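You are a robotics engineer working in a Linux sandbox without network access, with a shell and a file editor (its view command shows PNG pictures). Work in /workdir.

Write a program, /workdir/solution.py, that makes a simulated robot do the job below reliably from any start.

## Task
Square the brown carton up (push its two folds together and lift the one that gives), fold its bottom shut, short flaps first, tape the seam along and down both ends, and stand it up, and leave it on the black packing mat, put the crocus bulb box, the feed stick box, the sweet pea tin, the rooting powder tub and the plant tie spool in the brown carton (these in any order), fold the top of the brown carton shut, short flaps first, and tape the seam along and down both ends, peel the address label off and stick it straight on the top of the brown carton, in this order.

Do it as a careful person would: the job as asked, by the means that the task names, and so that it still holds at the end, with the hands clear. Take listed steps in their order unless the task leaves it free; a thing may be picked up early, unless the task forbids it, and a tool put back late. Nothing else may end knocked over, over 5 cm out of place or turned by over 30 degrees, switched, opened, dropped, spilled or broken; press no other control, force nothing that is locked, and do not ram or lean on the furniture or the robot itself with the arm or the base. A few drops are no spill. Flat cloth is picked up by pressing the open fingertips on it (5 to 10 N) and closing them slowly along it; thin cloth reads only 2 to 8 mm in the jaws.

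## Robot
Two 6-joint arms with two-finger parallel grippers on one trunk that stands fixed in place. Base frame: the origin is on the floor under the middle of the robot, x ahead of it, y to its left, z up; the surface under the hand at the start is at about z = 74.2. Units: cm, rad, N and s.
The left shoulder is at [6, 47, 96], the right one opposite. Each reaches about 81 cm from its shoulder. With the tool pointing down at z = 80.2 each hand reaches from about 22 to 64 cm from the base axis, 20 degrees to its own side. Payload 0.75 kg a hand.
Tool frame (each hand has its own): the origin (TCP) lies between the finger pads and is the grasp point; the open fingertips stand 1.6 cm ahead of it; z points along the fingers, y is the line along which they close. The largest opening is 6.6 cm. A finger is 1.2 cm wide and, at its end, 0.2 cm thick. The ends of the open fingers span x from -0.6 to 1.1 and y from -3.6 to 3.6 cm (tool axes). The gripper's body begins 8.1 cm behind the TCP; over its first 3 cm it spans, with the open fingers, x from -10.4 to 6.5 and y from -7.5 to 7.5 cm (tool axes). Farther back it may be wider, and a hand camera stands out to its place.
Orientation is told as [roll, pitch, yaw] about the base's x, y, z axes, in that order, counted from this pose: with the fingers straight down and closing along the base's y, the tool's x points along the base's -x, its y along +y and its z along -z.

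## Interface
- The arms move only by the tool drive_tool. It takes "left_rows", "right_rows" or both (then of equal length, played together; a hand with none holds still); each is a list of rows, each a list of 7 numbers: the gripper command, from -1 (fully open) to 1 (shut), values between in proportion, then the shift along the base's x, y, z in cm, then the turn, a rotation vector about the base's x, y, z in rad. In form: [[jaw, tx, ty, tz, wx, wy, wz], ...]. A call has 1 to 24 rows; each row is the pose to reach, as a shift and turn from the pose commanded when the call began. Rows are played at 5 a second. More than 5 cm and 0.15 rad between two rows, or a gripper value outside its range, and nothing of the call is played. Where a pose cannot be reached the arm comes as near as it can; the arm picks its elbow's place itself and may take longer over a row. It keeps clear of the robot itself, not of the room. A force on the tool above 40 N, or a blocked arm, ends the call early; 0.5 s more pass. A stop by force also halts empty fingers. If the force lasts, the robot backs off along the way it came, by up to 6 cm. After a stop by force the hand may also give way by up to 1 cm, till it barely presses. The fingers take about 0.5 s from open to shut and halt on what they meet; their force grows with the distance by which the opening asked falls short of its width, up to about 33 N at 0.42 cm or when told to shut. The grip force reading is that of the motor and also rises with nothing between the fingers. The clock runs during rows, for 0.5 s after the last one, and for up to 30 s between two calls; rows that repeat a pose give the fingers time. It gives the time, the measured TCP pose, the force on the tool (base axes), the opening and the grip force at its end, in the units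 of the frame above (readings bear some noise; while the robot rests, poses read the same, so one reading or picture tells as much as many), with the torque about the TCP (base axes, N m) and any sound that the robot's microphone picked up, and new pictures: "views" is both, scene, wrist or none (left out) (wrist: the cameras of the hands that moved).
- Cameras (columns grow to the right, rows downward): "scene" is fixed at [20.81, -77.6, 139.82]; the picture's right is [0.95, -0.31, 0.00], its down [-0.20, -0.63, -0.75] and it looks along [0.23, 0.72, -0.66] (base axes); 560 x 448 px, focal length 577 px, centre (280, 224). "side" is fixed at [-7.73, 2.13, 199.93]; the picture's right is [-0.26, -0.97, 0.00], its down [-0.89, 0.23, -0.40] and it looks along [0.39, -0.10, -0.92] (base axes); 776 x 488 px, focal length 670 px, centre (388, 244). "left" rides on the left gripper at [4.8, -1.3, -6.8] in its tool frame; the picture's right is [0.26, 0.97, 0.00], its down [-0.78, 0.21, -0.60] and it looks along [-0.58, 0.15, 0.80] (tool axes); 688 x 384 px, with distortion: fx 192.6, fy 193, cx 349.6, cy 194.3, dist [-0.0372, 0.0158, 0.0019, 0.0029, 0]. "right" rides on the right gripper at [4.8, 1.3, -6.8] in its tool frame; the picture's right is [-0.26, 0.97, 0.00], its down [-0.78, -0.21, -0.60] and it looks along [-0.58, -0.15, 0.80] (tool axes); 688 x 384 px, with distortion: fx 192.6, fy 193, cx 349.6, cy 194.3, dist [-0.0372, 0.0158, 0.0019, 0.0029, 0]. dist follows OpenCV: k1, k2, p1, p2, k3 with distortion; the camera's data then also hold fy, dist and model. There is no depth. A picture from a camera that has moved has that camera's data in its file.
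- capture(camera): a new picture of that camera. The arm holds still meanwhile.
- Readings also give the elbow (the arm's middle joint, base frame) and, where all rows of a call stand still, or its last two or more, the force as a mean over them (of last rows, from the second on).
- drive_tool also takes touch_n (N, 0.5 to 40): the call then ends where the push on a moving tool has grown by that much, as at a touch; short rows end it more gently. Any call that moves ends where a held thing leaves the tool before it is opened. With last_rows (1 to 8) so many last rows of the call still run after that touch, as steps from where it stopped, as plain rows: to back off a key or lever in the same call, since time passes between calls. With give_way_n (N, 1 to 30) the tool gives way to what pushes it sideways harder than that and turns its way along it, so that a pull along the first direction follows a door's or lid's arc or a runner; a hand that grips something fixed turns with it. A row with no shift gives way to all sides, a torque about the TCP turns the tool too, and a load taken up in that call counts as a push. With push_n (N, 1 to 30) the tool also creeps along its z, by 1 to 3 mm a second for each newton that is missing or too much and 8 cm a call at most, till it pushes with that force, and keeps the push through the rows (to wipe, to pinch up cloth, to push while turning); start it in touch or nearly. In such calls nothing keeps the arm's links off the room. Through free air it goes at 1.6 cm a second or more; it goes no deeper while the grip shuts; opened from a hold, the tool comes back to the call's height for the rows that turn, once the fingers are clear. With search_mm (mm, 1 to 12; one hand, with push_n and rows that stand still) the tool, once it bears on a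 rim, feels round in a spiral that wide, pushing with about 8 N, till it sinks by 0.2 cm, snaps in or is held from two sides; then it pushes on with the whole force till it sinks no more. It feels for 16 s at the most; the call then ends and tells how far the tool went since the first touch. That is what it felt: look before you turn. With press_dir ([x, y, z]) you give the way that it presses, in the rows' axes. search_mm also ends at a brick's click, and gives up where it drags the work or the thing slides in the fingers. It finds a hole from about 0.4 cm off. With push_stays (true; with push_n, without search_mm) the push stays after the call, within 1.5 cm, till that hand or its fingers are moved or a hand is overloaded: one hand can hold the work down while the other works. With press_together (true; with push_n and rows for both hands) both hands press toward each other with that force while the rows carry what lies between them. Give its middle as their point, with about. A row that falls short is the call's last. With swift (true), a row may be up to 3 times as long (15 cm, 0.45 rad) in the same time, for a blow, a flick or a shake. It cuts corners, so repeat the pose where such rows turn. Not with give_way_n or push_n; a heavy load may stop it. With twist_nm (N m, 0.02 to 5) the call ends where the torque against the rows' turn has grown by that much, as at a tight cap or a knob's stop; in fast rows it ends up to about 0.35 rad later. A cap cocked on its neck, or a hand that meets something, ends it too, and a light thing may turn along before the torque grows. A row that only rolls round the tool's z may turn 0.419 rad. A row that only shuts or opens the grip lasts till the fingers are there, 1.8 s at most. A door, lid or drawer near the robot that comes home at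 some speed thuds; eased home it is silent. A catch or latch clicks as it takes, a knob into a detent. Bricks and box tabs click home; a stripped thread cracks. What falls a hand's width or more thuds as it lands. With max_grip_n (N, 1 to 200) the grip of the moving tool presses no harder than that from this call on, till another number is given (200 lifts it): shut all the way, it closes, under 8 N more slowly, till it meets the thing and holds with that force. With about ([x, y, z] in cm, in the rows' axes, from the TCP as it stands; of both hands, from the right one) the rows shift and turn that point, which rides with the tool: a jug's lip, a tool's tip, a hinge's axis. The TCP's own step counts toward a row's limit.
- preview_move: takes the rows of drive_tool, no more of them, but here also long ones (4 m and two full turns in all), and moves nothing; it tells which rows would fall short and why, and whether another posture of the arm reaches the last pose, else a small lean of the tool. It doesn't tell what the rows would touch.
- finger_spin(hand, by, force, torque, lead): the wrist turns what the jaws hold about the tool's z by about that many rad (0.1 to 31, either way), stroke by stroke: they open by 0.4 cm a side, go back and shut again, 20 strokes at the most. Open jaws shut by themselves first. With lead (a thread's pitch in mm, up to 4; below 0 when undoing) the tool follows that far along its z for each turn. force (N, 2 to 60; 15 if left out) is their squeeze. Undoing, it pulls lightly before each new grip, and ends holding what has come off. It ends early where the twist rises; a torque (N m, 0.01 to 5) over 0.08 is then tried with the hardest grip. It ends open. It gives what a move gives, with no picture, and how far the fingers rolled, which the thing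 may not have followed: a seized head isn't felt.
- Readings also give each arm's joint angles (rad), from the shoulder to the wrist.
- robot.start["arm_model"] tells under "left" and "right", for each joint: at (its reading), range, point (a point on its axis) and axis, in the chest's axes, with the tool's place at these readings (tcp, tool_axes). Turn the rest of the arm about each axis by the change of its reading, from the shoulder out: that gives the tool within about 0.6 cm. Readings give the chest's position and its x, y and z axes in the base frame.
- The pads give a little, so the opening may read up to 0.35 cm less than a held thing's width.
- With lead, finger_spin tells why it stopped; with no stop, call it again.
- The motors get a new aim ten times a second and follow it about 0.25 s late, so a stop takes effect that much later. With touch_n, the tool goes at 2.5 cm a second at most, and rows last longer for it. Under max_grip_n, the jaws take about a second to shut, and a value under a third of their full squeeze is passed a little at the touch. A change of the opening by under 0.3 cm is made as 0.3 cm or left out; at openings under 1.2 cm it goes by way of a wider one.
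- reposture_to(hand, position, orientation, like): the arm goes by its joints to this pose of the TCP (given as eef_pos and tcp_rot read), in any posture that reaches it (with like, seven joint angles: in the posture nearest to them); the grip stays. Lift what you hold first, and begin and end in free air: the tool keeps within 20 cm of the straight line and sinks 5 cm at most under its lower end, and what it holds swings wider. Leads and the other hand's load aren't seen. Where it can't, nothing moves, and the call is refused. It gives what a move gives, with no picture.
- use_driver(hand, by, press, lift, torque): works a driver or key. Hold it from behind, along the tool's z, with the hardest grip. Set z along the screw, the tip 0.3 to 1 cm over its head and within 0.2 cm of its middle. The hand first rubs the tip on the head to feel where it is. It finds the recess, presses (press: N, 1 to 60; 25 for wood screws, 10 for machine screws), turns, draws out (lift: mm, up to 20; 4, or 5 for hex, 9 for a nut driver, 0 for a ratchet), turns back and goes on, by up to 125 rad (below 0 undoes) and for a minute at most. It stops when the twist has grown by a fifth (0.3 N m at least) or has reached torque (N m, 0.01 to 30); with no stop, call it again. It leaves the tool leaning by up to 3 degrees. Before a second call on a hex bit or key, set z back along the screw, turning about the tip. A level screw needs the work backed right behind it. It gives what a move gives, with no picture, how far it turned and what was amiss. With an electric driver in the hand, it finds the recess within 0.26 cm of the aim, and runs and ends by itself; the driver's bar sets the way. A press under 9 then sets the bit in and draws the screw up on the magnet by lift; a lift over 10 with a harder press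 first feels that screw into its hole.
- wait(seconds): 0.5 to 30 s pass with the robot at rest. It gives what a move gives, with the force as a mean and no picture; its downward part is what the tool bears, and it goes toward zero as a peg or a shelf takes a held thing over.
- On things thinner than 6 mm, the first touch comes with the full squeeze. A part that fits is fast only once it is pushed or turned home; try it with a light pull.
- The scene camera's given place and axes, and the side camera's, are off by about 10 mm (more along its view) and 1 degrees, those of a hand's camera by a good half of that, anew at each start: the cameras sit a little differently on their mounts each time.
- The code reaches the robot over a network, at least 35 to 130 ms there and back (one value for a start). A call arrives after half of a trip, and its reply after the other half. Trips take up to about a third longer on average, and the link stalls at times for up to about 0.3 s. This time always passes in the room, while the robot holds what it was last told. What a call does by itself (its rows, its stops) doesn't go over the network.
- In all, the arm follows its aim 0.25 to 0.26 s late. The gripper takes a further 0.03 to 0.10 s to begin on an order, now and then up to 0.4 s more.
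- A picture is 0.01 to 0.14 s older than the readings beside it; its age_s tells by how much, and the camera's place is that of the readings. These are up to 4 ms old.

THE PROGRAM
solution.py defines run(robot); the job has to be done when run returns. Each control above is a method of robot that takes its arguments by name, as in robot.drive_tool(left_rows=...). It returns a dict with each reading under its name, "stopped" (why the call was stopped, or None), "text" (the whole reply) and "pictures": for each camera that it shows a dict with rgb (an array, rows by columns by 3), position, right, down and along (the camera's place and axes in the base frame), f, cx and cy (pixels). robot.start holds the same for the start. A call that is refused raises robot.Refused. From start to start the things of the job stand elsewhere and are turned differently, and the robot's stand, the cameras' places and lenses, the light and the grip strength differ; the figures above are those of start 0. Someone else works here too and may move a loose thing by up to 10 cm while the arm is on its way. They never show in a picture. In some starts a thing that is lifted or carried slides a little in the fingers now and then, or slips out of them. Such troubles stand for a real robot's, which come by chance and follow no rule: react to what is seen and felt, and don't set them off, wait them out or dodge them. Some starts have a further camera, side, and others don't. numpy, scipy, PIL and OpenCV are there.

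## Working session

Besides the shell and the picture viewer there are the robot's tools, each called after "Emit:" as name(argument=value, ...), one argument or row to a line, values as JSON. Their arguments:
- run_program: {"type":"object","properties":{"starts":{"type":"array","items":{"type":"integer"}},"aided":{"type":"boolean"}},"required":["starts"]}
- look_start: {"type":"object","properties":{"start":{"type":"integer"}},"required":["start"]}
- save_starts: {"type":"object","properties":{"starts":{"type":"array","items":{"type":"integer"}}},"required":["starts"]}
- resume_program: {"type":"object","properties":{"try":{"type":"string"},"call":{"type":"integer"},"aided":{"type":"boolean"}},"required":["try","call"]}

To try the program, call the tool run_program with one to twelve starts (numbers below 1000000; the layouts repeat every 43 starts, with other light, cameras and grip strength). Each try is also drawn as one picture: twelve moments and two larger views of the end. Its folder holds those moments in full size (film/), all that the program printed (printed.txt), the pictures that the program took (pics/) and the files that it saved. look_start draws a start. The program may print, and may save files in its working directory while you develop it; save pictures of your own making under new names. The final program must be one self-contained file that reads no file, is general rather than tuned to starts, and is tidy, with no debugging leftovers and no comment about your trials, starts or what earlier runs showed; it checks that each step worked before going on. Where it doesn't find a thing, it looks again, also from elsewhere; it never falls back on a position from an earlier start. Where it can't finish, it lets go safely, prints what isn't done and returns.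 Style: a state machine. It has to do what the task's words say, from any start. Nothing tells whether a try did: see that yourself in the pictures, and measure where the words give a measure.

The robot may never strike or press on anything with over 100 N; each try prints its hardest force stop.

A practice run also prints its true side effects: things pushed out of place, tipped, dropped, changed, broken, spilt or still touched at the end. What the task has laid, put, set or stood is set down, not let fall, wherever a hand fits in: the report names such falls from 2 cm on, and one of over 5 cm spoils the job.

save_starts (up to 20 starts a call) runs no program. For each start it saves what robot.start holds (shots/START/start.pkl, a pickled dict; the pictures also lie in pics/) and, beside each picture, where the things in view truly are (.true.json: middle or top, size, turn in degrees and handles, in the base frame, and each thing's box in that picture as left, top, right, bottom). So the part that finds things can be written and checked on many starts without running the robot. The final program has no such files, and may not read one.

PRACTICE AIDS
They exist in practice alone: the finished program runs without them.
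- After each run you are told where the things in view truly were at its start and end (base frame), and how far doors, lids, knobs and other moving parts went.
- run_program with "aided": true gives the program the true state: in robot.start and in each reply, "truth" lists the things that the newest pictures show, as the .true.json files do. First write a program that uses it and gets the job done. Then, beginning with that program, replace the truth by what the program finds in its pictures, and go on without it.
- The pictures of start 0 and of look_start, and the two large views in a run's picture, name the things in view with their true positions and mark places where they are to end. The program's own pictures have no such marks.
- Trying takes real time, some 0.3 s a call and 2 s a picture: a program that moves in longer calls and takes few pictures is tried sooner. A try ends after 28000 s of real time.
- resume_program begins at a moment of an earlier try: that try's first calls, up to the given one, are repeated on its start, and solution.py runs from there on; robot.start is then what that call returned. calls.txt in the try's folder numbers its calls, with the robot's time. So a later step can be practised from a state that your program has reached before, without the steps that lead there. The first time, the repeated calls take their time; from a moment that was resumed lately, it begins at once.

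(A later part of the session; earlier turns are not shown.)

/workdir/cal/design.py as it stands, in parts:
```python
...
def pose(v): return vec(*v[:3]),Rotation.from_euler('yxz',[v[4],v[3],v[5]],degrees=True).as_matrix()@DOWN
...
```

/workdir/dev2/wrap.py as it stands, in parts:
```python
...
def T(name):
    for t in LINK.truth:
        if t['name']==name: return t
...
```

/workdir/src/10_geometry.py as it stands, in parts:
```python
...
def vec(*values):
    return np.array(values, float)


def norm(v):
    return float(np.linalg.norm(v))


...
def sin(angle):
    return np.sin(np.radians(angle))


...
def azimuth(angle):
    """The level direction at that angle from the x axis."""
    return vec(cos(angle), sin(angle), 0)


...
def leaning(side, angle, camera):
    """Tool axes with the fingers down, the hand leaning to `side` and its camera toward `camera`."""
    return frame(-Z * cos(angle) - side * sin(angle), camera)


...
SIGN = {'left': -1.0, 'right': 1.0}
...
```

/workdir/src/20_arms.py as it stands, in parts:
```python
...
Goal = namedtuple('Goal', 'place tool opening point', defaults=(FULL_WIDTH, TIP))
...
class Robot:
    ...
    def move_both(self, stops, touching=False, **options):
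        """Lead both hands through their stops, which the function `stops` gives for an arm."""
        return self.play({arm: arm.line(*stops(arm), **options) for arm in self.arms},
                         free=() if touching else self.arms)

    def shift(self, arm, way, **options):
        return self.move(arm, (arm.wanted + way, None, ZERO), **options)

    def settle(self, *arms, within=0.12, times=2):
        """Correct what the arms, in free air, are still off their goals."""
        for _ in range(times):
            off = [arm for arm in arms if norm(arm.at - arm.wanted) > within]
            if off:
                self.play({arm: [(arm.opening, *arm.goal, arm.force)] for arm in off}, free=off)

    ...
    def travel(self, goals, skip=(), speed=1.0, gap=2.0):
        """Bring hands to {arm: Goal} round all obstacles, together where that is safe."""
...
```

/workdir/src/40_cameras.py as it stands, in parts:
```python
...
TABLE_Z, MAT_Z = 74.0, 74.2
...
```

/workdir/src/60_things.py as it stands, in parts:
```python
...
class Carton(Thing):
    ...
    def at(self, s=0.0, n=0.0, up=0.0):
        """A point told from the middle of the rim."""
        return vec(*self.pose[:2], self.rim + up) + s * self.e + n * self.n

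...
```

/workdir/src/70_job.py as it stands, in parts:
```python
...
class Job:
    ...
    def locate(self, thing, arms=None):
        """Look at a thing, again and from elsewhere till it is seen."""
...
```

Emit:
run_program(
  starts=[21,0,24,9],
  aided=true,
)

```text
start 21: the program ran to its end; ended at 95 s after 51 calls; force stops 0; side effects: none; picture: runs/081_start21/film.png
truly, at the start (base frame, cm): brown carton middle [38.5, 0.5, 74.4], turned -90.0 degrees; black packing mat top [38.5, -7.0, 74.2], turned 90.0 degrees; crocus bulb box middle [33.4, 27.2, 76.0], turned -89.0 degrees; brown carton inside top [34.0, 0.5, 82.0], turned -90.0 degrees; feed stick box middle [42.5, 24.8, 75.2], turned -70.0 degrees; sweet pea tin middle [54.4, 19.2, 75.1], turned -37.0 degrees; rooting powder tub middle [56.6, 27.4, 76.0], turned -85.0 degrees; plant tie spool middle [56.5, 3.4, 76.0], turned 29.0 degrees; address label middle [61.5, -17.0, 81.5], turned -90.0 degrees; hanging planter middle [57.0, 41.0, 121.1], turned 90.0 degrees; brown carton front bottom flap middle [29.6, 0.5, 74.4], turned to 0.0 degrees (shut 90.0, open 0.0); brown carton back bottom flap middle [29.6, -14.5, 75.3], turned to 0.0 degrees (shut 90.0, open 0.0); brown carton left wall middle [38.5, 4.0, 75.0], turned to 2.0 degrees (shut 90.0, open 0.0); brown carton left bottom flap middle [30.0, 4.0, 75.0], turned to 0.0 degrees (shut 90.0, open 0.0); brown carton back wall middle [38.5, -14.5, 75.3], turned to 178.0 degrees (shut 90.0, open 0.0); brown carton left top flap middle [47.0, 4.0, 75.0], turned to 0.0 degrees (shut 90.0, open 0.0)
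truly, at the end (base frame, cm): brown carton middle [39.3, -8.3, 74.4], turned -86.0 degrees; black packing mat top [38.5, -7.0, 74.2], turned 90.0 degrees; crocus bulb box middle [33.4, 27.2, 76.0], turned -89.0 degrees; brown carton inside top [34.9, -8.6, 82.0], turned -86.0 degrees; feed stick box middle [42.5, 24.8, 75.2], turned -70.0 degrees; sweet pea tin middle [54.4, 19.2, 75.1], turned -37.0 degrees; rooting powder tub middle [56.6, 27.4, 76.0], turned -85.0 degrees; plant tie spool middle [56.5, 3.4, 76.0], turned 29.0 degrees; address label middle [61.5, -17.0, 81.5], turned -90.0 degrees; brown carton back bottom flap middle [31.4, -23.8, 75.3], turned to 0.0 degrees (shut 90.0, open 0.0); brown carton back wall middle [40.3, -23.3, 75.3], turned to 178.0 degrees (shut 90.0, open 0.0); red tape gun middle [43.9, -39.8, 76.9], turned -6.0 degrees; brown carton back top flap middle [49.2, -22.7, 75.3], turned to 0.0 degrees (shut 90.0, open 0.0); brown carton left wall middle [39.1, -4.8, 75.0], turned to 2.0 degrees (shut 90.0, open 0.0); brown carton left bottom flap middle [30.6, -5.3, 75.0], turned to 0.0 degrees (shut 90.0, open 0.0); brown carton left top flap middle [47.6, -4.3, 75.0], turned to 0.0 degrees (shut 90.0, open 0.0)
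truly, parts that move: brown carton front bottom flap turns from 90 (shut) to 0 (open) degrees: 0 at the start, 0 to 0.1 on the way, 0.1 at the end; brown carton back bottom flap turns from 90 (shut) to 0 (open) degrees: 0 at the start, 0 to 0 on the way, 0 at the end; brown carton left wall turns from 90 (shut) to 0 (open) degrees: 2 at the start, 2 to 2 on the way, 2 at the end; brown carton left bottom flap turns from 90 (shut) to 0 (open) degrees: 0 at the start, 0 to 0 on the way, 0 at the end; brown carton back wall turns from 90 (shut) to 0 (open) degrees: 178 at the start, 178 to 178 on the way, 178 at the end; brown carton left top flap turns from 90 (shut) to 0 (open) degrees: 0 at the start, 0 to 0 on the way, 0 at the end; brown carton back top flap turns from 90 (shut) to 0 (open) degrees: 0 at the start, 0 to 0 on the way, 0 at the end; brown carton front top flap turns from 90 (shut) to 0 (open) degrees: 0 at the start, 0 to 0 on the way, 0 at the end
== #0 t0 survey
== #27 t28 square_up
#31 see carton [38.2 -7.2  0.2] q1.4 moved 0.2 _[38.5  0.5 74.4] y-90 t0 bbf0 bw178 lbf0 lw2 rbf0 rw2
#37 touch l[-0.2 -0.9  0.2] F[-1  3  2] w5.3 r[0.1 1.  0.5] F[-5 -4  1] w6.6 _[38.5 -0.5 74.4] y-89 t0 bbf0 bw178 lw2 rbf0 rw2
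#38 slid l[-0.4 -1.   0.3] F[-5  4  3] w5.3 r[0.1 1.1 0.6] F[-6 -4  1] w6.6 _[38.5 -0.5 74.4] y-89 t0 bbf0 bw178 lw2 rbf0 rw2
#40 f10 l[-0.5 -1.6  0.6] F[-5  4  2] w5.3 r[-0.4  1.9  0.3] F[-1 -1 -4] w6.6 _[38.5 -0.5 74.4] y-89 t0 bbf0 bw178 lw2 rbf0 rw2
#41 25 l[-0.1 -0.8  0.6] F[-6  6  6] w5.3 r[-0.4  1.2  0.1] F[ 2  1 -4] w6.6 _[38.6 -0.9 74.4] y-89 t0 bbf0 bw178 lbf0 lw2 rbf0 rw2
#42 70 l[ 0.4 -0.2  0.7] F[-5 10  4] w5.3 r[-0.1  0.3 -0.1] F[ 0  0 -4] w6.6 _[39.5 -8.5 74.4] y-87 t0 bw178 fbf0 lbf0 lw2 rw2
#43 92 l[ 0.3 -0.5  0.9] F[ 3 -2  5] w5.3 r[-0.1 -0.   0.1] F[0 1 2] w6.6 _[39.5 -8.5 74.4] y-87 t0 bbf0 bw178 fbf0 lbf0 lw2
#45 132 l[-0.   0.1  0.1] F[ 5 -3 -4] w5.3 r[0.  0.  0.1] F[-7 -7  0] w6.6 _[39.3 -8.3 74.4] y-86 t0 bbf0 bw178 fbf0 lbf0 lw2
#51 see carton [ 38.9  -8.8   3.2 -20.4] q1.4 moved 1.3 _[39.3 -8.3 74.4] y-86 t0 bbf0 bw178 lbf0 lw2
== #51 t95 stand_on_top
Traceback Unreachable the right arm cannot reach [ 24. -24.  71.] [('stand_on_top', 1264), ('travel', 387), ('posture', 244)]
end #51 t95 real 97

start 0: the program ran to its end; ended at 94 s after 51 calls; force stops 0; side effects: none; picture: runs/081_start0/film.png
truly, at the start (base frame, cm): brown carton middle [38.5, -14.5, 74.4], turned -90.0 degrees; black packing mat top [38.5, -22.0, 74.2], turned 90.0 degrees; crocus bulb box middle [30.7, 15.2, 76.0], turned -66.0 degrees; brown carton inside top [34.0, -14.5, 82.0], turned -90.0 degrees; feed stick box middle [43.2, 7.0, 75.2], turned 80.0 degrees; sweet pea tin middle [52.8, 13.8, 75.1], turned -177.0 degrees; rooting powder tub middle [55.6, 5.7, 76.0], turned -179.0 degrees; plant tie spool middle [54.8, -19.5, 76.2], turned -24.0 degrees; address label middle [61.5, -32.0, 81.5], turned -90.0 degrees; hanging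 planter middle [57.0, 26.0, 121.1], turned 90.0 degrees; brown carton back wall middle [38.5, -29.5, 75.3], turned to 178.0 degrees (shut 90.0, open 0.0); brown carton back bottom flap middle [29.6, -29.5, 75.3], turned to 0.0 degrees (shut 90.0, open 0.0); brown carton left wall middle [38.5, -11.0, 75.0], turned to 2.0 degrees (shut 90.0, open 0.0); brown carton front bottom flap middle [29.6, -14.5, 74.4], turned to 0.0 degrees (shut 90.0, open 0.0); brown carton left bottom flap middle [30.0, -11.0, 75.0], turned to 0.0 degrees (shut 90.0, open 0.0); brown carton right wall middle [38.5, -33.0, 74.6], turned to 2.0 degrees (shut 90.0, open 0.0)
truly, at the end (base frame, cm): brown carton middle [38.9, -16.2, 74.4], turned -89.0 degrees; black packing mat top [38.5, -22.0, 74.2], turned 90.0 degrees; crocus bulb box middle [30.7, 15.2, 76.0], turned -66.0 degrees; brown carton inside top [34.5, -16.2, 82.0], turned -89.0 degrees; feed stick box middle [43.2, 7.0, 75.2], turned 80.0 degrees; sweet pea tin middle [52.8, 13.8, 75.1], turned -177.0 degrees; rooting powder tub middle [55.6, 5.7, 76.0], turned -179.0 degrees; plant tie spool middle [54.8, -19.5, 76.2], turned -24.0 degrees; address label middle [61.5, -32.0, 81.5], turned -90.0 degrees; brown carton right wall middle [39.2, -34.7, 74.6], turned to 2.0 degrees (shut 90.0, open 0.0); brown carton back wall middle [39.2, -31.2, 75.3], turned to 178.0 degrees (shut 90.0, open 0.0); brown carton right bottom flap middle [30.7, -34.8, 74.6], turned to -0.0 degrees (shut 90.0, open 0.0); brown carton back bottom flap middle [30.3, -31.3, 75.3], turned to 0.0 degrees (shut 90.0, open 0.0); red tape gun middle [42.9, -50.8, 76.9], turned 5.0 degrees; brown carton left wall middle [38.8, -12.7, 75.0], turned to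 2.0 degrees (shut 90.0, open 0.0); brown carton right top flap middle [47.7, -34.5, 74.6], turned to -0.0 degrees (shut 90.0, open 0.0)
truly, parts that move: brown carton back wall turns from 90 (shut) to 0 (open) degrees: 178 at the start, 178 to 178 on the way, 178 at the end; brown carton back bottom flap turns from 90 (shut) to 0 (open) degrees: 0 at the start, 0 to 0 on the way, 0 at the end; brown carton left wall turns from 90 (shut) to 0 (open) degrees: 2 at the start, 2 to 2 on the way, 2 at the end; brown carton front bottom flap turns from 90 (shut) to 0 (open) degrees: 0 at the start, 0 to 0 on the way, 0 at the end; brown carton left bottom flap turns from 90 (shut) to 0 (open) degrees: 0 at the start, 0 to 0 on the way, 0 at the end; brown carton right wall turns from 90 (shut) to 0 (open) degrees: 2 at the start, 2 to 2 on the way, 2 at the end; brown carton right bottom flap turns from 90 (shut) to 0 (open) degrees: -0 at the start, -0 to -0 on the way, -0 at the end; brown carton front top flap turns from 90 (shut) to 0 (open) degrees: 0 at the start, 0 to 0 on the way, 0 at the end
== #0 t0 survey
== #27 t26 square_up
#31 see carton [ 38.6 -21.7  -0.1] q1.4 moved 0.2 _[ 38.5 -14.5  74.4] y-90 t0 bbf0 bw178 lbf0 lw2 rbf0 rw2
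#37 touch l[-0.8 -1.   0.5] F[-3  5  3] w5.3 r[0.1 0.7 0.1] F[-3 -2  1] w6.6 _[ 38.5 -13.8  74.4] y-90 t0 bw178 lbf0 lw2 rbf0 rw2
#38 slid l[-0.8 -1.1  0.7] F[-6  7  2] w5.3 r[0.1 0.8 0.2] F[-4  0  2] w6.6 _[ 38.5 -13.7  74.4] y-90 t0 bw178 lbf0 lw2 rbf0 rw2
#40 f10 l[-1.1 -1.8  1. ] F[-5  7  2] w5.3 r[-0.1  1.2  0.1] F[-1  0 -4] w6.6 _[ 38.5 -13.6  74.4] y-90 t0 bw178 lbf0 lw2 rbf0 rw2
#41 25 l[-0.6 -0.9  0.8] F[-5  8  2] w5.3 r[-0.2  0.6 -0.1] F[ 6  1 -3] w6.6 _[ 38.5 -13.6  74.4] y-90 t0 bw178 fbf0 lbf0 lw2 rbf0 rw2
#42 70 l[-0.1 -0.4  0.7] F[-6 12  2] w5.3 r[-0.   0.2  0. ] F[ 0 -2 -5] w6.6 _[ 39.  -16.3  74.4] y-89 t0 bw178 fbf0 lbf0 lw2 rw2
#43 92 l[-0.  -0.5  1. ] F[ 5 -6  0] w5.3 r[-0.   0.1 -0. ] F[1 0 2] w6.6 _[ 39.  -16.4  74.4] y-89 t0 bbf0 bw178 fbf0 lbf0 lw2
#45 132 l[ 0.1 -0.   0.1] F[ 5 -6 -3] w5.3 r[-0.  0. -0.] F[-5 -5  1] w6.6 _[ 38.9 -16.2  74.4] y-89 t0 bbf0 bw178 fbf0 lbf0 lw2
#51 see carton [ 39.3 -20.4   0.9 -81.6] q0.8 moved 1.5 _[ 38.9 -16.2  74.4] y-89 t0 bbf0 bw178 lw2 rbf0 rw2
#51 see carton [ 39.4 -22.    1.2 -87.6] q0.8 moved 2.3 _[ 38.9 -16.2  74.4] y-89 t0 bbf0 bw178 lw2 rbf0 rw2
Traceback TypeError 'NoneType' object is not subscriptable [('square_up', 1256), ('locate', 1157), ('search', 1151), ('find', 974)]
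end #51 t93 real 94

start 24: the program ran to its end; ended at 93 s after 51 calls; force stops 1, the hardest at 40 N; side effects: none; picture: runs/081_start24/film.png
truly, at the start (base frame, cm): brown carton middle [37.5, -7.2, 74.4], turned -110.0 degrees; black packing mat top [38.5, -12.0, 74.2], turned 90.0 degrees; crocus bulb box middle [37.9, 27.1, 76.0], turned 179.0 degrees; brown carton inside top [33.3, -5.7, 82.0], turned -110.0 degrees; feed stick box middle [30.1, 16.7, 75.2], turned -48.0 degrees; sweet pea tin middle [42.8, 12.7, 75.2], turned 11.0 degrees; rooting powder tub middle [54.6, 14.7, 76.0], turned -57.0 degrees; plant tie spool middle [57.0, 7.0, 76.0], turned -80.0 degrees; address label middle [61.6, -22.2, 81.5], turned -86.0 degrees; brown carton left bottom flap middle [30.7, -1.1, 75.0], turned to 0.0 degrees (shut 90.0, open 0.0); brown carton left wall middle [38.7, -3.9, 75.0], turned to 2.0 degrees (shut 90.0, open 0.0); brown carton front bottom flap middle [29.2, -4.2, 74.4], turned to 0.0 degrees (shut 90.0, open 0.0); brown carton back wall middle [32.5, -21.3, 75.3], turned to 178.0 degrees (shut 90.0, open 0.0); brown carton back bottom flap middle [24.2, -18.4, 75.3], turned to 0.0 degrees (shut 90.0, open 0.0); brown carton right wall middle [31.4, -24.7, 74.6], turned to 2.0 degrees (shut 90.0, open 0.0); brown carton right bottom flap middle [23.4, -21.8, 74.6], turned to -0.0 degrees (shut 90.0, open 0.0)
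truly, at the end (base frame, cm): brown carton middle [39.9, -6.8, 74.4], turned -89.0 degrees; black packing mat top [38.5, -12.0, 74.2], turned 90.0 degrees; crocus bulb box middle [37.9, 27.1, 76.0], turned 179.0 degrees; brown carton inside top [35.4, -6.9, 82.0], turned -89.0 degrees; feed stick box middle [30.1, 16.7, 75.2], turned -48.0 degrees; sweet pea tin middle [42.8, 12.7, 75.2], turned 11.0 degrees; rooting powder tub middle [54.6, 14.7, 76.0], turned -57.0 degrees; plant tie spool middle [57.0, 7.0, 76.0], turned -80.0 degrees; address label middle [61.6, -22.2, 81.5], turned -86.0 degrees; brown carton back wall middle [40.0, -20.3, 81.2], turned to 154.4 degrees (shut 90.0, open 0.0); brown carton back bottom flap middle [31.1, -20.4, 81.2], turned to 0.0 degrees (shut 90.0, open 0.0); brown carton right wall middle [40.1, -24.7, 77.6], turned to 25.6 degrees (shut 90.0, open 0.0); brown carton right bottom flap middle [31.6, -24.7, 77.6], turned to 0.1 degrees (shut 90.0, open 0.0); brown carton left wall middle [39.8, -2.5, 78.0], turned to 25.6 degrees (shut 90.0, open 0.0); brown carton back top flap middle [48.9, -20.2, 81.2], turned to 0.0 degrees (shut 90.0, open 0.0); brown carton left bottom flap middle [31.3, -2.6, 78.0], turned to 0.0 degrees (shut 90.0, open 0.0)
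truly, parts that move: brown carton left bottom flap turns from 90 (shut) to 0 (open) degrees: 0 at the start, 0 to 0 on the way, 0 at the end; brown carton left wall turns from 90 (shut) to 0 (open) degrees: 2 at the start, 2 to 64.8 on the way, 25.6 at the end; brown carton front bottom flap turns from 90 (shut) to 0 (open) degrees: 0 at the start, 0 to 0.1 on the way, 0.1 at the end; brown carton back wall turns from 90 (shut) to 0 (open) degrees: 178 at the start, 115.2 to 178 on the way, 154.4 at the end; brown carton back bottom flap turns from 90 (shut) to 0 (open) degrees: 0 at the start, 0 to 0 on the way, 0 at the end; brown carton right wall turns from 90 (shut) to 0 (open) degrees: 2 at the start, 2 to 64.8 on the way, 25.6 at the end; brown carton right bottom flap turns from 90 (shut) to 0 (open) degrees: -0 at the start, -0 to 0.1 on the way, 0.1 at the end; brown carton back top flap turns from 90 (shut) to 0 (open) degrees: 0 at the start, 0 to 0 on the way, 0 at the end
== #0 t0 survey
== #27 t25 square_up
#31 see carton [ 34.8 -14.2 -19.2] q1.3 moved 0.3 bw178 fbf0 lbf0 lw2 rbf0 rw2
#37 touch l[0.  0.2 0.2] F[-1  8  4] w5.3 r[0.3 0.  0.1] F[-3 -9  4] w6.6 bbf0 bw178 lbf0 lw2 rbf0 rw2
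#38 slid l[ 0.2  0.1 -0.1] F[ 7 -1 -4] w5.3 r[ 0.2 -0.1  0.1] F[-6 -6  3] w6.6 bw178 lbf0 lw2 rbf0 rw2
#40 f10 l[-0.1 -0.1 -0.1] F[ 4  4 -5] w5.3 r[ 0.2 -0.1 -0.3] F[ 0 -9 -6] w6.6 bw177 lbf0 lw2 rbf0 rw2
#41 25 l[-0.   0.1  0.1] F[2 5 5] w5.3 r[ 0.4 -1.  -0.3] F[  0 -10  -4] w6.6 bw177 lbf0 lw2 rbf0 rw2
  #42 STOP stopped in row 11 (left hand): the force on the tool passed its limit at 40 N (the readings are from after the
#42 70 l[0. 0. 0.] F[ 6 -5  0] w5.3 r[0. 0. 0.] F[ 1 -2  3] w6.6 bw177 lbf0 lw2 rbf0 rw2
#43 92 l[0.8 0.6 0.7] F[2 1 0] w5.3 r[ 0.1 -0.1  0.2] F[ 0 -2  3] w6.6 bbf0 bw115 lbf0 lw64 rbf0 rw64
#45 132 l[ 0.4 -0.3  1.3] F[ 6 -4 -2] w5.3 r[-0.1  0.4  0.3] F[-5 -6  1] w6.6 bbf0 bw154 fbf0 lbf0 lw25 rw25
#51 see carton [40.  -7.1  1.7 26.4] q0.9 moved 6.7 _[39.9 -6.8 74.4] y-89 t0 bbf0 bw154 lbf0 lw25 rbf0 rw25
#51 see carton [40.  -7.1  1.7 26.1] q0.9 moved 6.8 _[39.9 -6.8 74.4] y-89 t0 bbf0 bw154 lbf0 lw25 rbf0 rw25
Traceback TypeError 'NoneType' object is not subscriptable [('square_up', 1256), ('locate', 1157), ('search', 1151), ('find', 974)]
end #51 t92 real 101

start 9: the program ran to its end; ended at 122 s after 67 calls; force stops 0; side effects: none; picture: runs/081_start9/film.png
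truly, at the start (base frame, cm): brown carton middle [43.5, 0.5, 74.4], turned -90.0 degrees; black packing mat top [43.5, -7.0, 74.2], turned 90.0 degrees; crocus bulb box middle [34.0, 24.7, 76.0], turned 116.0 degrees; brown carton inside top [39.0, 0.5, 82.0], turned -90.0 degrees; feed stick box middle [46.3, 31.3, 75.2], turned -90.0 degrees; sweet pea tin middle [55.9, 26.1, 75.1], turned -70.0 degrees; rooting powder tub middle [63.9, 21.2, 76.0], turned -90.0 degrees; plant tie spool middle [64.1, 12.9, 76.0], turned -165.0 degrees; address label middle [66.5, -17.0, 81.5], turned -90.0 degrees; brown carton back bottom flap middle [34.6, -14.5, 75.3], turned to 0.0 degrees (shut 90.0, open 0.0); brown carton back wall middle [43.5, -14.5, 75.3], turned to 178.0 degrees (shut 90.0, open 0.0); brown carton front bottom flap middle [34.6, 0.5, 74.4], turned to 0.0 degrees (shut 90.0, open 0.0); brown carton left bottom flap middle [35.0, 4.0, 75.0], turned to 0.0 degrees (shut 90.0, open 0.0); brown carton left wall middle [43.5, 4.0, 75.0], turned to 2.0 degrees (shut 90.0, open 0.0); brown carton back top flap middle [52.4, -14.5, 75.3], turned to 0.0 degrees (shut 90.0, open 0.0); brown carton front top flap middle [52.4, 0.5, 74.4], turned to 0.0 degrees (shut 90.0, open 0.0)
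truly, at the end (base frame, cm): brown carton middle [46.1, -4.9, 86.8], turned 135.0 degrees; black packing mat top [43.5, -7.0, 74.2], turned 90.0 degrees; crocus bulb box middle [34.0, 24.7, 76.0], turned 116.0 degrees; feed stick box middle [46.3, 31.3, 75.2], turned -90.0 degrees; sweet pea tin middle [55.9, 26.1, 75.1], turned -70.0 degrees; rooting powder tub middle [63.9, 21.2, 76.0], turned -90.0 degrees; plant tie spool middle [64.1, 12.9, 76.0], turned -165.0 degrees; address label middle [66.5, -17.0, 81.5], turned -90.0 degrees; brown carton right bottom flap middle [32.6, -2.3, 95.3], turned to -0.0 degrees (shut 90.0, open 0.0); brown carton back bottom flap middle [34.9, -15.4, 95.7], turned to 0.2 degrees (shut 90.0, open 0.0); brown carton left bottom flap middle [48.4, -18.1, 95.3], turned to 0.0 degrees (shut 90.0, open 0.0); brown carton front bottom flap middle [46.1, -4.9, 95.7], turned to 0.1 degrees (shut 90.0, open 0.0); brown carton right wall middle [32.6, -2.3, 86.8], turned to 88.0 degrees (shut 90.0, open 0.0); brown carton back wall middle [34.9, -15.5, 86.8], turned to 92.0 degrees (shut 90.0, open 0.0); brown carton left wall middle [48.4, -18.1, 86.8], turned to 88.0 degrees (shut 90.0, open 0.0); brown carton right top flap middle [32.6, -2.3, 78.4], turned to -0.0 degrees (shut 90.0, open 0.0)
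truly, parts that move: brown carton back bottom flap turns from 90 (shut) to 0 (open) degrees: 0 at the start, 0 to 0.2 on the way, 0.2 at the end; brown carton back wall turns from 90 (shut) to 0 (open) degrees: 178 at the start, 45.1 to 178 on the way, 92 at the end; brown carton front bottom flap turns from 90 (shut) to 0 (open) degrees: 0 at the start, 0 to 0.1 on the way, 0.1 at the end; brown carton left bottom flap turns from 90 (shut) to 0 (open) degrees: 0 at the start, 0 to 0 on the way, 0 at the end; brown carton left wall turns from 90 (shut) to 0 (open) degrees: 2 at the start, 2 to 134.9 on the way, 88 at the end; brown carton back top flap turns from 90 (shut) to 0 (open) degrees: 0 at the start, -0.9 to 0 on the way, -0.9 at the end; brown carton front top flap turns from 90 (shut) to 0 (open) degrees: 0 at the start, 0 to 0 on the way, 0 at the end; brown carton left top flap turns from 90 (shut) to 0 (open) degrees: 0 at the start, 0 to 0 on the way, 0 at the end
== #0 t0 survey
== #27 t26 square_up
#31 see carton [43.  -7.2 -0.7] q1.5 moved 0.2 _[43.5  0.5 74.4] y-90 t0 bw178 lbf0 lw2 rbf0 rw2
#37 touch l[0.2 0.  0.1] F[-7 12  5] w5.3 r[ 0.2 -0.1  0.4] F[-4 -8  2] w6.6 _[43.5  0.3 74.4] y-90 t0 bbf0 bw178 lw2 rbf0 rw2
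#38 slid l[ 0.1 -0.1 -0.2] F[ 7  1 -3] w5.3 r[ 0.2 -0.1  0.1] F[ 7 -2 -3] w6.6 _[41.5  0.1 74.4] y-90 t0 bbf0 bw178 lbf0 lw2 rbf0 rw2
#40 f10 l[-0.1 -0.2 -0.1] F[ 6  4 -4] w5.3 r[ 0.1 -0.1 -0.1] F[-1 -9 -4] w6.6 _[41.2 -0.1 74.7] y-90 t2 bbf0 bw173 lbf0 lw6 rbf0 rw6
#41 25 l[0.  0.1 0. ] F[-3 10  6] w5.3 r[ 0.4 -0.9 -0.1] F[ 1 -7 -4] w6.6 _[41.3  0.1 75.7] y-90 t7 bbf0 bw173 lbf0 lw6 rbf0 rw6
#42 70 l[0.2 0.2 0. ] F[-7 10  1] w5.3 r[ 0.5 -0.7 -0.1] F[ 0 -3 -3] w6.6 _[41.5 -9.1 74.5] y-90 t0 bbf0 bw111 lbf0 lw68 rw68
#43 92 l[ 0.1 -0.1  0.2] F[ 3 -1  2] w5.3 r[0.3 0.4 1.3] F[ 2  2 19] w6.6 _[41.3 -9.4 74.6] y-90 t1 bbf0 bw83 lbf0 lw96 rw96
#45 132 l[-0.1  0.   0. ] F[ 5 -3 -3] w5.3 r[0.3 0.1 0.5] F[-4 -6  2] w6.6 _[41.3 -9.4 74.4] y-90 t0 bbf0 bw45 lbf0 lw134 rbf0 rw134
#51 see carton [ 40.9 -10.4  -0.6  90.4] q1.6 moved 1.2 _[ 41.1 -10.1  74.4] y-90 t0 bbf0 bw89 lbf0 lw90 rbf0 rw90
== #51 t92 stand_on_top
#57 gripped l[-0.2  0.1 -0. ] F[ 2 -2  0] w6.6 r[-0.1 -0.4  0. ] F[ 0 -2  1] w0.2 _[ 41.5 -10.1  74.4] y-91 t0 bbf0 bw90 fbf0 lbf0 lw89 rbf0 rw89
#61 down l[-0.2  0.2 -0.1] F[1 0 0] w6.6 r[0.1 0.2 0.4] F[2 0 8] w0.2 _[46.1 -4.9 86.8] y135 t90 bbf0 bw92 lbf0 lw88 rbf0 rw88
#67 see carton [ 40.2 -10.5 -45.4   1.4   4.7   5.3   3.    1.6] q1.7 moved 0.8 _[46.1 -4.9 86.8] y135 t90 bbf0 bw92 fbf0 lbf0 lw88 rbf0 rw88
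end #67 t122 real 124
```

```bash
cd /workdir; cat > dev2/x1.py <<'E'
def feel(robot,arm,way,most):
    for _ in range(int(most/0.25)):
        robot.shift(arm,way*0.25,touching=True)
        if (arm.wanted-arm.at)@way>0.25: return arm.at
def wall():
    for n,f in (('left',1),('right',1),('back',-1)):
        t=T('brown carton %s wall'%n)
        if t: return t['now'] if f>0 else round(180-t['now'],1)
def x_pop(self):
    robot,left,right=self.robot,self.left,self.right
    self.locate(self.carton); pose=self.carton.pose.copy(); z0={left:0,right:0}
    def at_fold(arm,force=0.0,out=0.0,up=0.0):
        side=azimuth(pose[2]-90*SIGN[arm.side]); place=vec(*pose[:2],MAT_Z+up+z0[arm])+(18.55+out)*side
        if arm is left: return place+1.2*sin(lean)*Z,leaning(side,lean,-side),-force*side-(force>0)*2*Z
        return place+h*Z,leaning(side,rl,-azimuth(pose[2])),-force*side
    first=True
    for lean,h,rl,shut in ((18,.87,14,0),(18,.55,14,0),(18,.3,14,0),(14,.87,8,0),(14,.55,14,0),(18,.3,8,1),(18,1.0,14,0)):
        robot.travel({left:Goal(*at_fold(left,0,1.2,2.5)[:2],5.3,vec(0.6,0,1.6)),right:Goal(*at_fold(right,0,1.2,2.5)[:2],0 if shut else 6.6,vec(0,0.45 if shut else -3.3,1.6))},skip=['carton'])
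        robot.move_both(lambda arm:[at_fold(arm,0,1.2,0.6 if arm is left else 0.6-h)],step=1); robot.settle(left,right)
        if first:
            z0[left]=feel(robot,left,-Z,2)[2]-MAT_Z-1.2*sin(lean); z0[right]=feel(robot,right,-Z,2)[2]-MAT_Z-0.05; print('z0 %.2f %.2f'%(z0[left],z0[right])); first=False
        robot.move_both(lambda arm:[at_fold(arm,0,1.2,0.3)],step=1); robot.move_both(lambda arm:[at_fold(arm,0,1.0,0.1*(arm is left))],step=1); robot.settle(left,right,within=0.08)
        robot.move_both(lambda arm:[at_fold(arm),at_fold(arm,4)],touching=True,step=0.3)
        o=['%.2f %.2f'%(left.at[2]-MAT_Z-z0[left],right.at[2]-MAT_Z-z0[right])]; gap=lambda:norm(left.at-right.at); o.append('gap %.2f'%gap())
        robot.move_both(lambda arm:[at_fold(arm,7)],touching=True)
        for f in range(8,27,2):
            ok=robot.move_both(lambda arm:[at_fold(arm,f,0,3.0*(arm is right))],touching=True,step=0.6)
            if wall()>5 or not ok or gap()<35: break
        print((lean,h,rl,shut),*o,'f',f,'wall',wall(),'gap %.2f'%gap(),'push %.0f %.0f'%(left.push,right.push),'h %.1f'%(right.at[2]-MAT_Z))
        robot.move_both(lambda arm:[at_fold(arm,5,0,0),at_fold(arm,0,0,0),at_fold(arm,0,1.2,0.3),at_fold(arm,0,1.2,2)],step=1)
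    return 'done'
E
./mk -r 081 square_up FIRST=x_pop dev2/x1.py
```

```text
081_start0 27; 081_start21 27; 081_start24 27; 081_start9 27; 
```

Emit:
resume_program(
  try="081_start24",
  call=27,
  aided=true,
)

```text
start 24: the program ran to its end; ended at 131 s after 93 calls; force stops 2, the hardest at 43 N; side effects: none; picture: runs/082_start24/film.png
truly, at the start (base frame, cm): brown carton middle [37.5, -7.2, 74.4], turned -110.0 degrees; black packing mat top [38.5, -12.0, 74.2], turned 90.0 degrees; crocus bulb box middle [37.9, 27.1, 76.0], turned 179.0 degrees; brown carton inside top [33.3, -5.7, 82.0], turned -110.0 degrees; feed stick box middle [30.1, 16.7, 75.2], turned -48.0 degrees; sweet pea tin middle [42.8, 12.7, 75.2], turned 11.0 degrees; rooting powder tub middle [54.6, 14.7, 76.0], turned -57.0 degrees; plant tie spool middle [57.0, 7.0, 76.0], turned -80.0 degrees; address label middle [61.6, -22.2, 81.5], turned -86.0 degrees; brown carton left bottom flap middle [30.7, -1.1, 75.0], turned to 0.0 degrees (shut 90.0, open 0.0); brown carton left wall middle [38.7, -3.9, 75.0], turned to 2.0 degrees (shut 90.0, open 0.0); brown carton front bottom flap middle [29.2, -4.2, 74.4], turned to 0.0 degrees (shut 90.0, open 0.0); brown carton back wall middle [32.5, -21.3, 75.3], turned to 178.0 degrees (shut 90.0, open 0.0); brown carton back bottom flap middle [24.2, -18.4, 75.3], turned to 0.0 degrees (shut 90.0, open 0.0); brown carton right wall middle [31.4, -24.7, 74.6], turned to 2.0 degrees (shut 90.0, open 0.0); brown carton right bottom flap middle [23.4, -21.8, 74.6], turned to -0.0 degrees (shut 90.0, open 0.0)
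truly, at the end (base frame, cm): black packing mat top [38.5, -12.0, 74.2], turned 90.0 degrees; crocus bulb box middle [37.9, 27.1, 76.0], turned 179.0 degrees; brown carton inside top [32.1, -8.6, 82.0], turned -107.0 degrees; feed stick box middle [30.1, 16.7, 75.2], turned -48.0 degrees; sweet pea tin middle [42.8, 12.7, 75.2], turned 11.0 degrees; rooting powder tub middle [54.6, 14.7, 76.0], turned -57.0 degrees; plant tie spool middle [57.0, 7.0, 76.0], turned -80.0 degrees; address label middle [61.6, -22.2, 81.5], turned -86.0 degrees; brown carton right wall middle [30.9, -27.6, 74.6], turned to 2.0 degrees (shut 90.0, open 0.0); brown carton back wall middle [31.9, -24.2, 75.3], turned to 178.0 degrees (shut 90.0, open 0.0); brown carton right top flap middle [39.0, -30.1, 74.6], turned to 0.1 degrees (shut 90.0, open 0.0); brown carton back bottom flap middle [23.4, -21.6, 75.3], turned to 0.0 degrees (shut 90.0, open 0.0); brown carton back top flap middle [40.4, -26.9, 75.3], turned to 0.0 degrees (shut 90.0, open 0.0); brown carton left wall middle [37.4, -6.6, 75.0], turned to 2.0 degrees (shut 90.0, open 0.0); brown carton left top flap middle [45.5, -9.1, 75.0], turned to 0.0 degrees (shut 90.0, open 0.0); brown carton left bottom flap middle [29.2, -4.1, 75.0], turned to 0.0 degrees (shut 90.0, open 0.0)
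truly, parts that move: brown carton left bottom flap turns from 90 (shut) to 0 (open) degrees: 0 at the start, 0 to 0 on the way, 0 at the end; brown carton left wall turns from 90 (shut) to 0 (open) degrees: 2 at the start, 2 to 2 on the way, 2 at the end; brown carton front bottom flap turns from 90 (shut) to 0 (open) degrees: 0 at the start, 0 to 0 on the way, 0 at the end; brown carton back wall turns from 90 (shut) to 0 (open) degrees: 178 at the start, 178 to 178 on the way, 178 at the end; brown carton back bottom flap turns from 90 (shut) to 0 (open) degrees: 0 at the start, 0 to 0 on the way, 0 at the end; brown carton right wall turns from 90 (shut) to 0 (open) degrees: 2 at the start, 2 to 2 on the way, 2 at the end; brown carton right bottom flap turns from 90 (shut) to 0 (open) degrees: -0 at the start, -0 to 0.4 on the way, 0.4 at the end; brown carton back top flap turns from 90 (shut) to 0 (open) degrees: 0 at the start, 0 to 0 on the way, 0 at the end
== #27 t25 x_pop
#31 see carton [ 34.9 -14.2 -19.4] q1.1 moved 0.2 btf0 bw178 fbf0 lbf0 lw2 rbf0 rtf0 rw2
z0 -0.04 0.31
(18, 0.87, 14, 0) 0.35 1.07 gap 36.63 f 8 wall 2.0 gap 34.19 push 10 5 h 4.5
(18, 0.55, 14, 0) 0.35 0.65 gap 35.81 f 8 wall 2.0 gap 34.03 push 4 5 h 4.0
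  #69 STOP stopped in row 4 (right hand): the force on the tool passed its limit at 43 N (the readings are from after the
(18, 0.3, 14, 0) 0.46 0.54 gap 38.16 f 8 wall 2.0 gap 33.91 push 5 5 h 3.7
(14, 0.87, 8, 0) 0.31 1.01 gap 35.86 f 8 wall 2.0 gap 34.10 push 5 5 h 4.4
(14, 0.55, 14, 0) 0.45 0.74 gap 35.27 f 8 wall 2.0 gap 34.00 push 8 5 h 4.2
  #105 STOP stopped in row 6 (right hand): the force on the tool passed its limit at 40 N (the readings are from after the
(18, 0.3, 8, 1) 0.34 0.61 gap 37.64 f 8 wall 2.0 gap 34.47 push 2 5 h 3.2
(18, 1.0, 14, 0) 0.38 1.10 gap 35.42 f 8 wall 2.0 gap 33.90 push 9 5 h 4.6
end #120 t131 real 69
```

Emit:
resume_program(
  try="081_start21",
  call=27,
  aided=true,
)

```text
start 21: the program ran to its end; ended at 179 s after 133 calls; force stops 0; side effects: none; picture: runs/083_start21/film.png
truly, at the start (base frame, cm): brown carton middle [38.5, 0.5, 74.4], turned -90.0 degrees; black packing mat top [38.5, -7.0, 74.2], turned 90.0 degrees; crocus bulb box middle [33.4, 27.2, 76.0], turned -89.0 degrees; brown carton inside top [34.0, 0.5, 82.0], turned -90.0 degrees; feed stick box middle [42.5, 24.8, 75.2], turned -70.0 degrees; sweet pea tin middle [54.4, 19.2, 75.1], turned -37.0 degrees; rooting powder tub middle [56.6, 27.4, 76.0], turned -85.0 degrees; plant tie spool middle [56.5, 3.4, 76.0], turned 29.0 degrees; address label middle [61.5, -17.0, 81.5], turned -90.0 degrees; hanging planter middle [57.0, 41.0, 121.1], turned 90.0 degrees; brown carton front bottom flap middle [29.6, 0.5, 74.4], turned to 0.0 degrees (shut 90.0, open 0.0); brown carton back bottom flap middle [29.6, -14.5, 75.3], turned to 0.0 degrees (shut 90.0, open 0.0); brown carton left wall middle [38.5, 4.0, 75.0], turned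 to 2.0 degrees (shut 90.0, open 0.0); brown carton left bottom flap middle [30.0, 4.0, 75.0], turned to 0.0 degrees (shut 90.0, open 0.0); brown carton back wall middle [38.5, -14.5, 75.3], turned to 178.0 degrees (shut 90.0, open 0.0); brown carton left top flap middle [47.0, 4.0, 75.0], turned to 0.0 degrees (shut 90.0, open 0.0)
truly, at the end (base frame, cm): brown carton middle [38.1, -1.2, 74.4], turned -90.0 degrees; black packing mat top [38.5, -7.0, 74.2], turned 90.0 degrees; crocus bulb box middle [33.4, 27.2, 76.0], turned -89.0 degrees; brown carton inside top [33.6, -1.2, 82.0], turned -90.0 degrees; feed stick box middle [42.5, 24.8, 75.2], turned -70.0 degrees; sweet pea tin middle [54.4, 19.2, 75.1], turned -37.0 degrees; rooting powder tub middle [56.6, 27.4, 76.0], turned -85.0 degrees; plant tie spool middle [56.5, 3.4, 76.0], turned 29.0 degrees; address label middle [61.5, -17.0, 81.5], turned -90.0 degrees; brown carton back wall middle [38.0, -16.2, 75.3], turned to 178.0 degrees (shut 90.0, open 0.0); brown carton left wall middle [38.1, 2.3, 75.0], turned to 2.0 degrees (shut 90.0, open 0.0); brown carton back top flap middle [46.9, -16.3, 75.3], turned to 0.0 degrees (shut 90.0, open 0.0); brown carton back bottom flap middle [29.1, -16.2, 75.3], turned to 0.0 degrees (shut 90.0, open 0.0); red tape gun middle [42.9, -35.8, 76.9], turned 5.0 degrees; brown carton left top flap middle [46.6, 2.2, 75.0], turned to 0.0 degrees (shut 90.0, open 0.0); brown carton left bottom flap middle [29.6, 2.3, 75.0], turned to 0.0 degrees (shut 90.0, open 0.0)
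truly, parts that move: brown carton front bottom flap turns from 90 (shut) to 0 (open) degrees: 0 at the start, 0 to 0 on the way, 0 at the end; brown carton back bottom flap turns from 90 (shut) to 0 (open) degrees: 0 at the start, 0 to 0 on the way, 0 at the end; brown carton left wall turns from 90 (shut) to 0 (open) degrees: 2 at the start, 2 to 12.9 on the way, 2 at the end; brown carton left bottom flap turns from 90 (shut) to 0 (open) degrees: 0 at the start, 0 to 0 on the way, 0 at the end; brown carton back wall turns from 90 (shut) to 0 (open) degrees: 178 at the start, 167.1 to 178 on the way, 178 at the end; brown carton left top flap turns from 90 (shut) to 0 (open) degrees: 0 at the start, 0 to 0 on the way, 0 at the end; brown carton back top flap turns from 90 (shut) to 0 (open) degrees: 0 at the start, 0 to 0 on the way, 0 at the end; brown carton right wall turns from 90 (shut) to 0 (open) degrees: 2 at the start, 2 to 12.9 on the way, 2 at the end
== #27 t28 x_pop
#31 see carton [38.3 -7.2  0.1] q1.4 moved 0.2 _[38.5  0.5 74.4] y-90 t0 bbf0 bw178 lbf0 lw2 rbf0 rw2
z0 -0.14 -0.17
(18, 0.87, 14, 0) 0.33 1.11 gap 37.20 f 22 wall 12.9 gap 36.94 push 25 20 h 3.8
(18, 0.55, 14, 0) 0.35 0.52 gap 37.20 f 26 wall 2.0 gap 37.09 push 29 25 h 3.1
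(18, 0.3, 14, 0) 0.38 0.24 gap 37.15 f 26 wall 2.0 gap 37.01 push 29 26 h 2.9
(14, 0.87, 8, 0) 0.35 0.89 gap 37.26 f 14 wall 8.9 gap 37.08 push 15 13 h 3.5
(14, 0.55, 14, 0) 0.28 0.84 gap 37.27 f 12 wall 5.6 gap 37.15 push 14 12 h 3.3
(18, 0.3, 8, 1) 0.40 0.33 gap 37.12 f 26 wall 2.0 gap 36.91 push 25 25 h 3.0
(18, 1.0, 14, 0) 0.51 1.32 gap 36.20 f 8 wall 2.0 gap 34.97 push 7 4 h 3.9
end #160 t179 real 96
```

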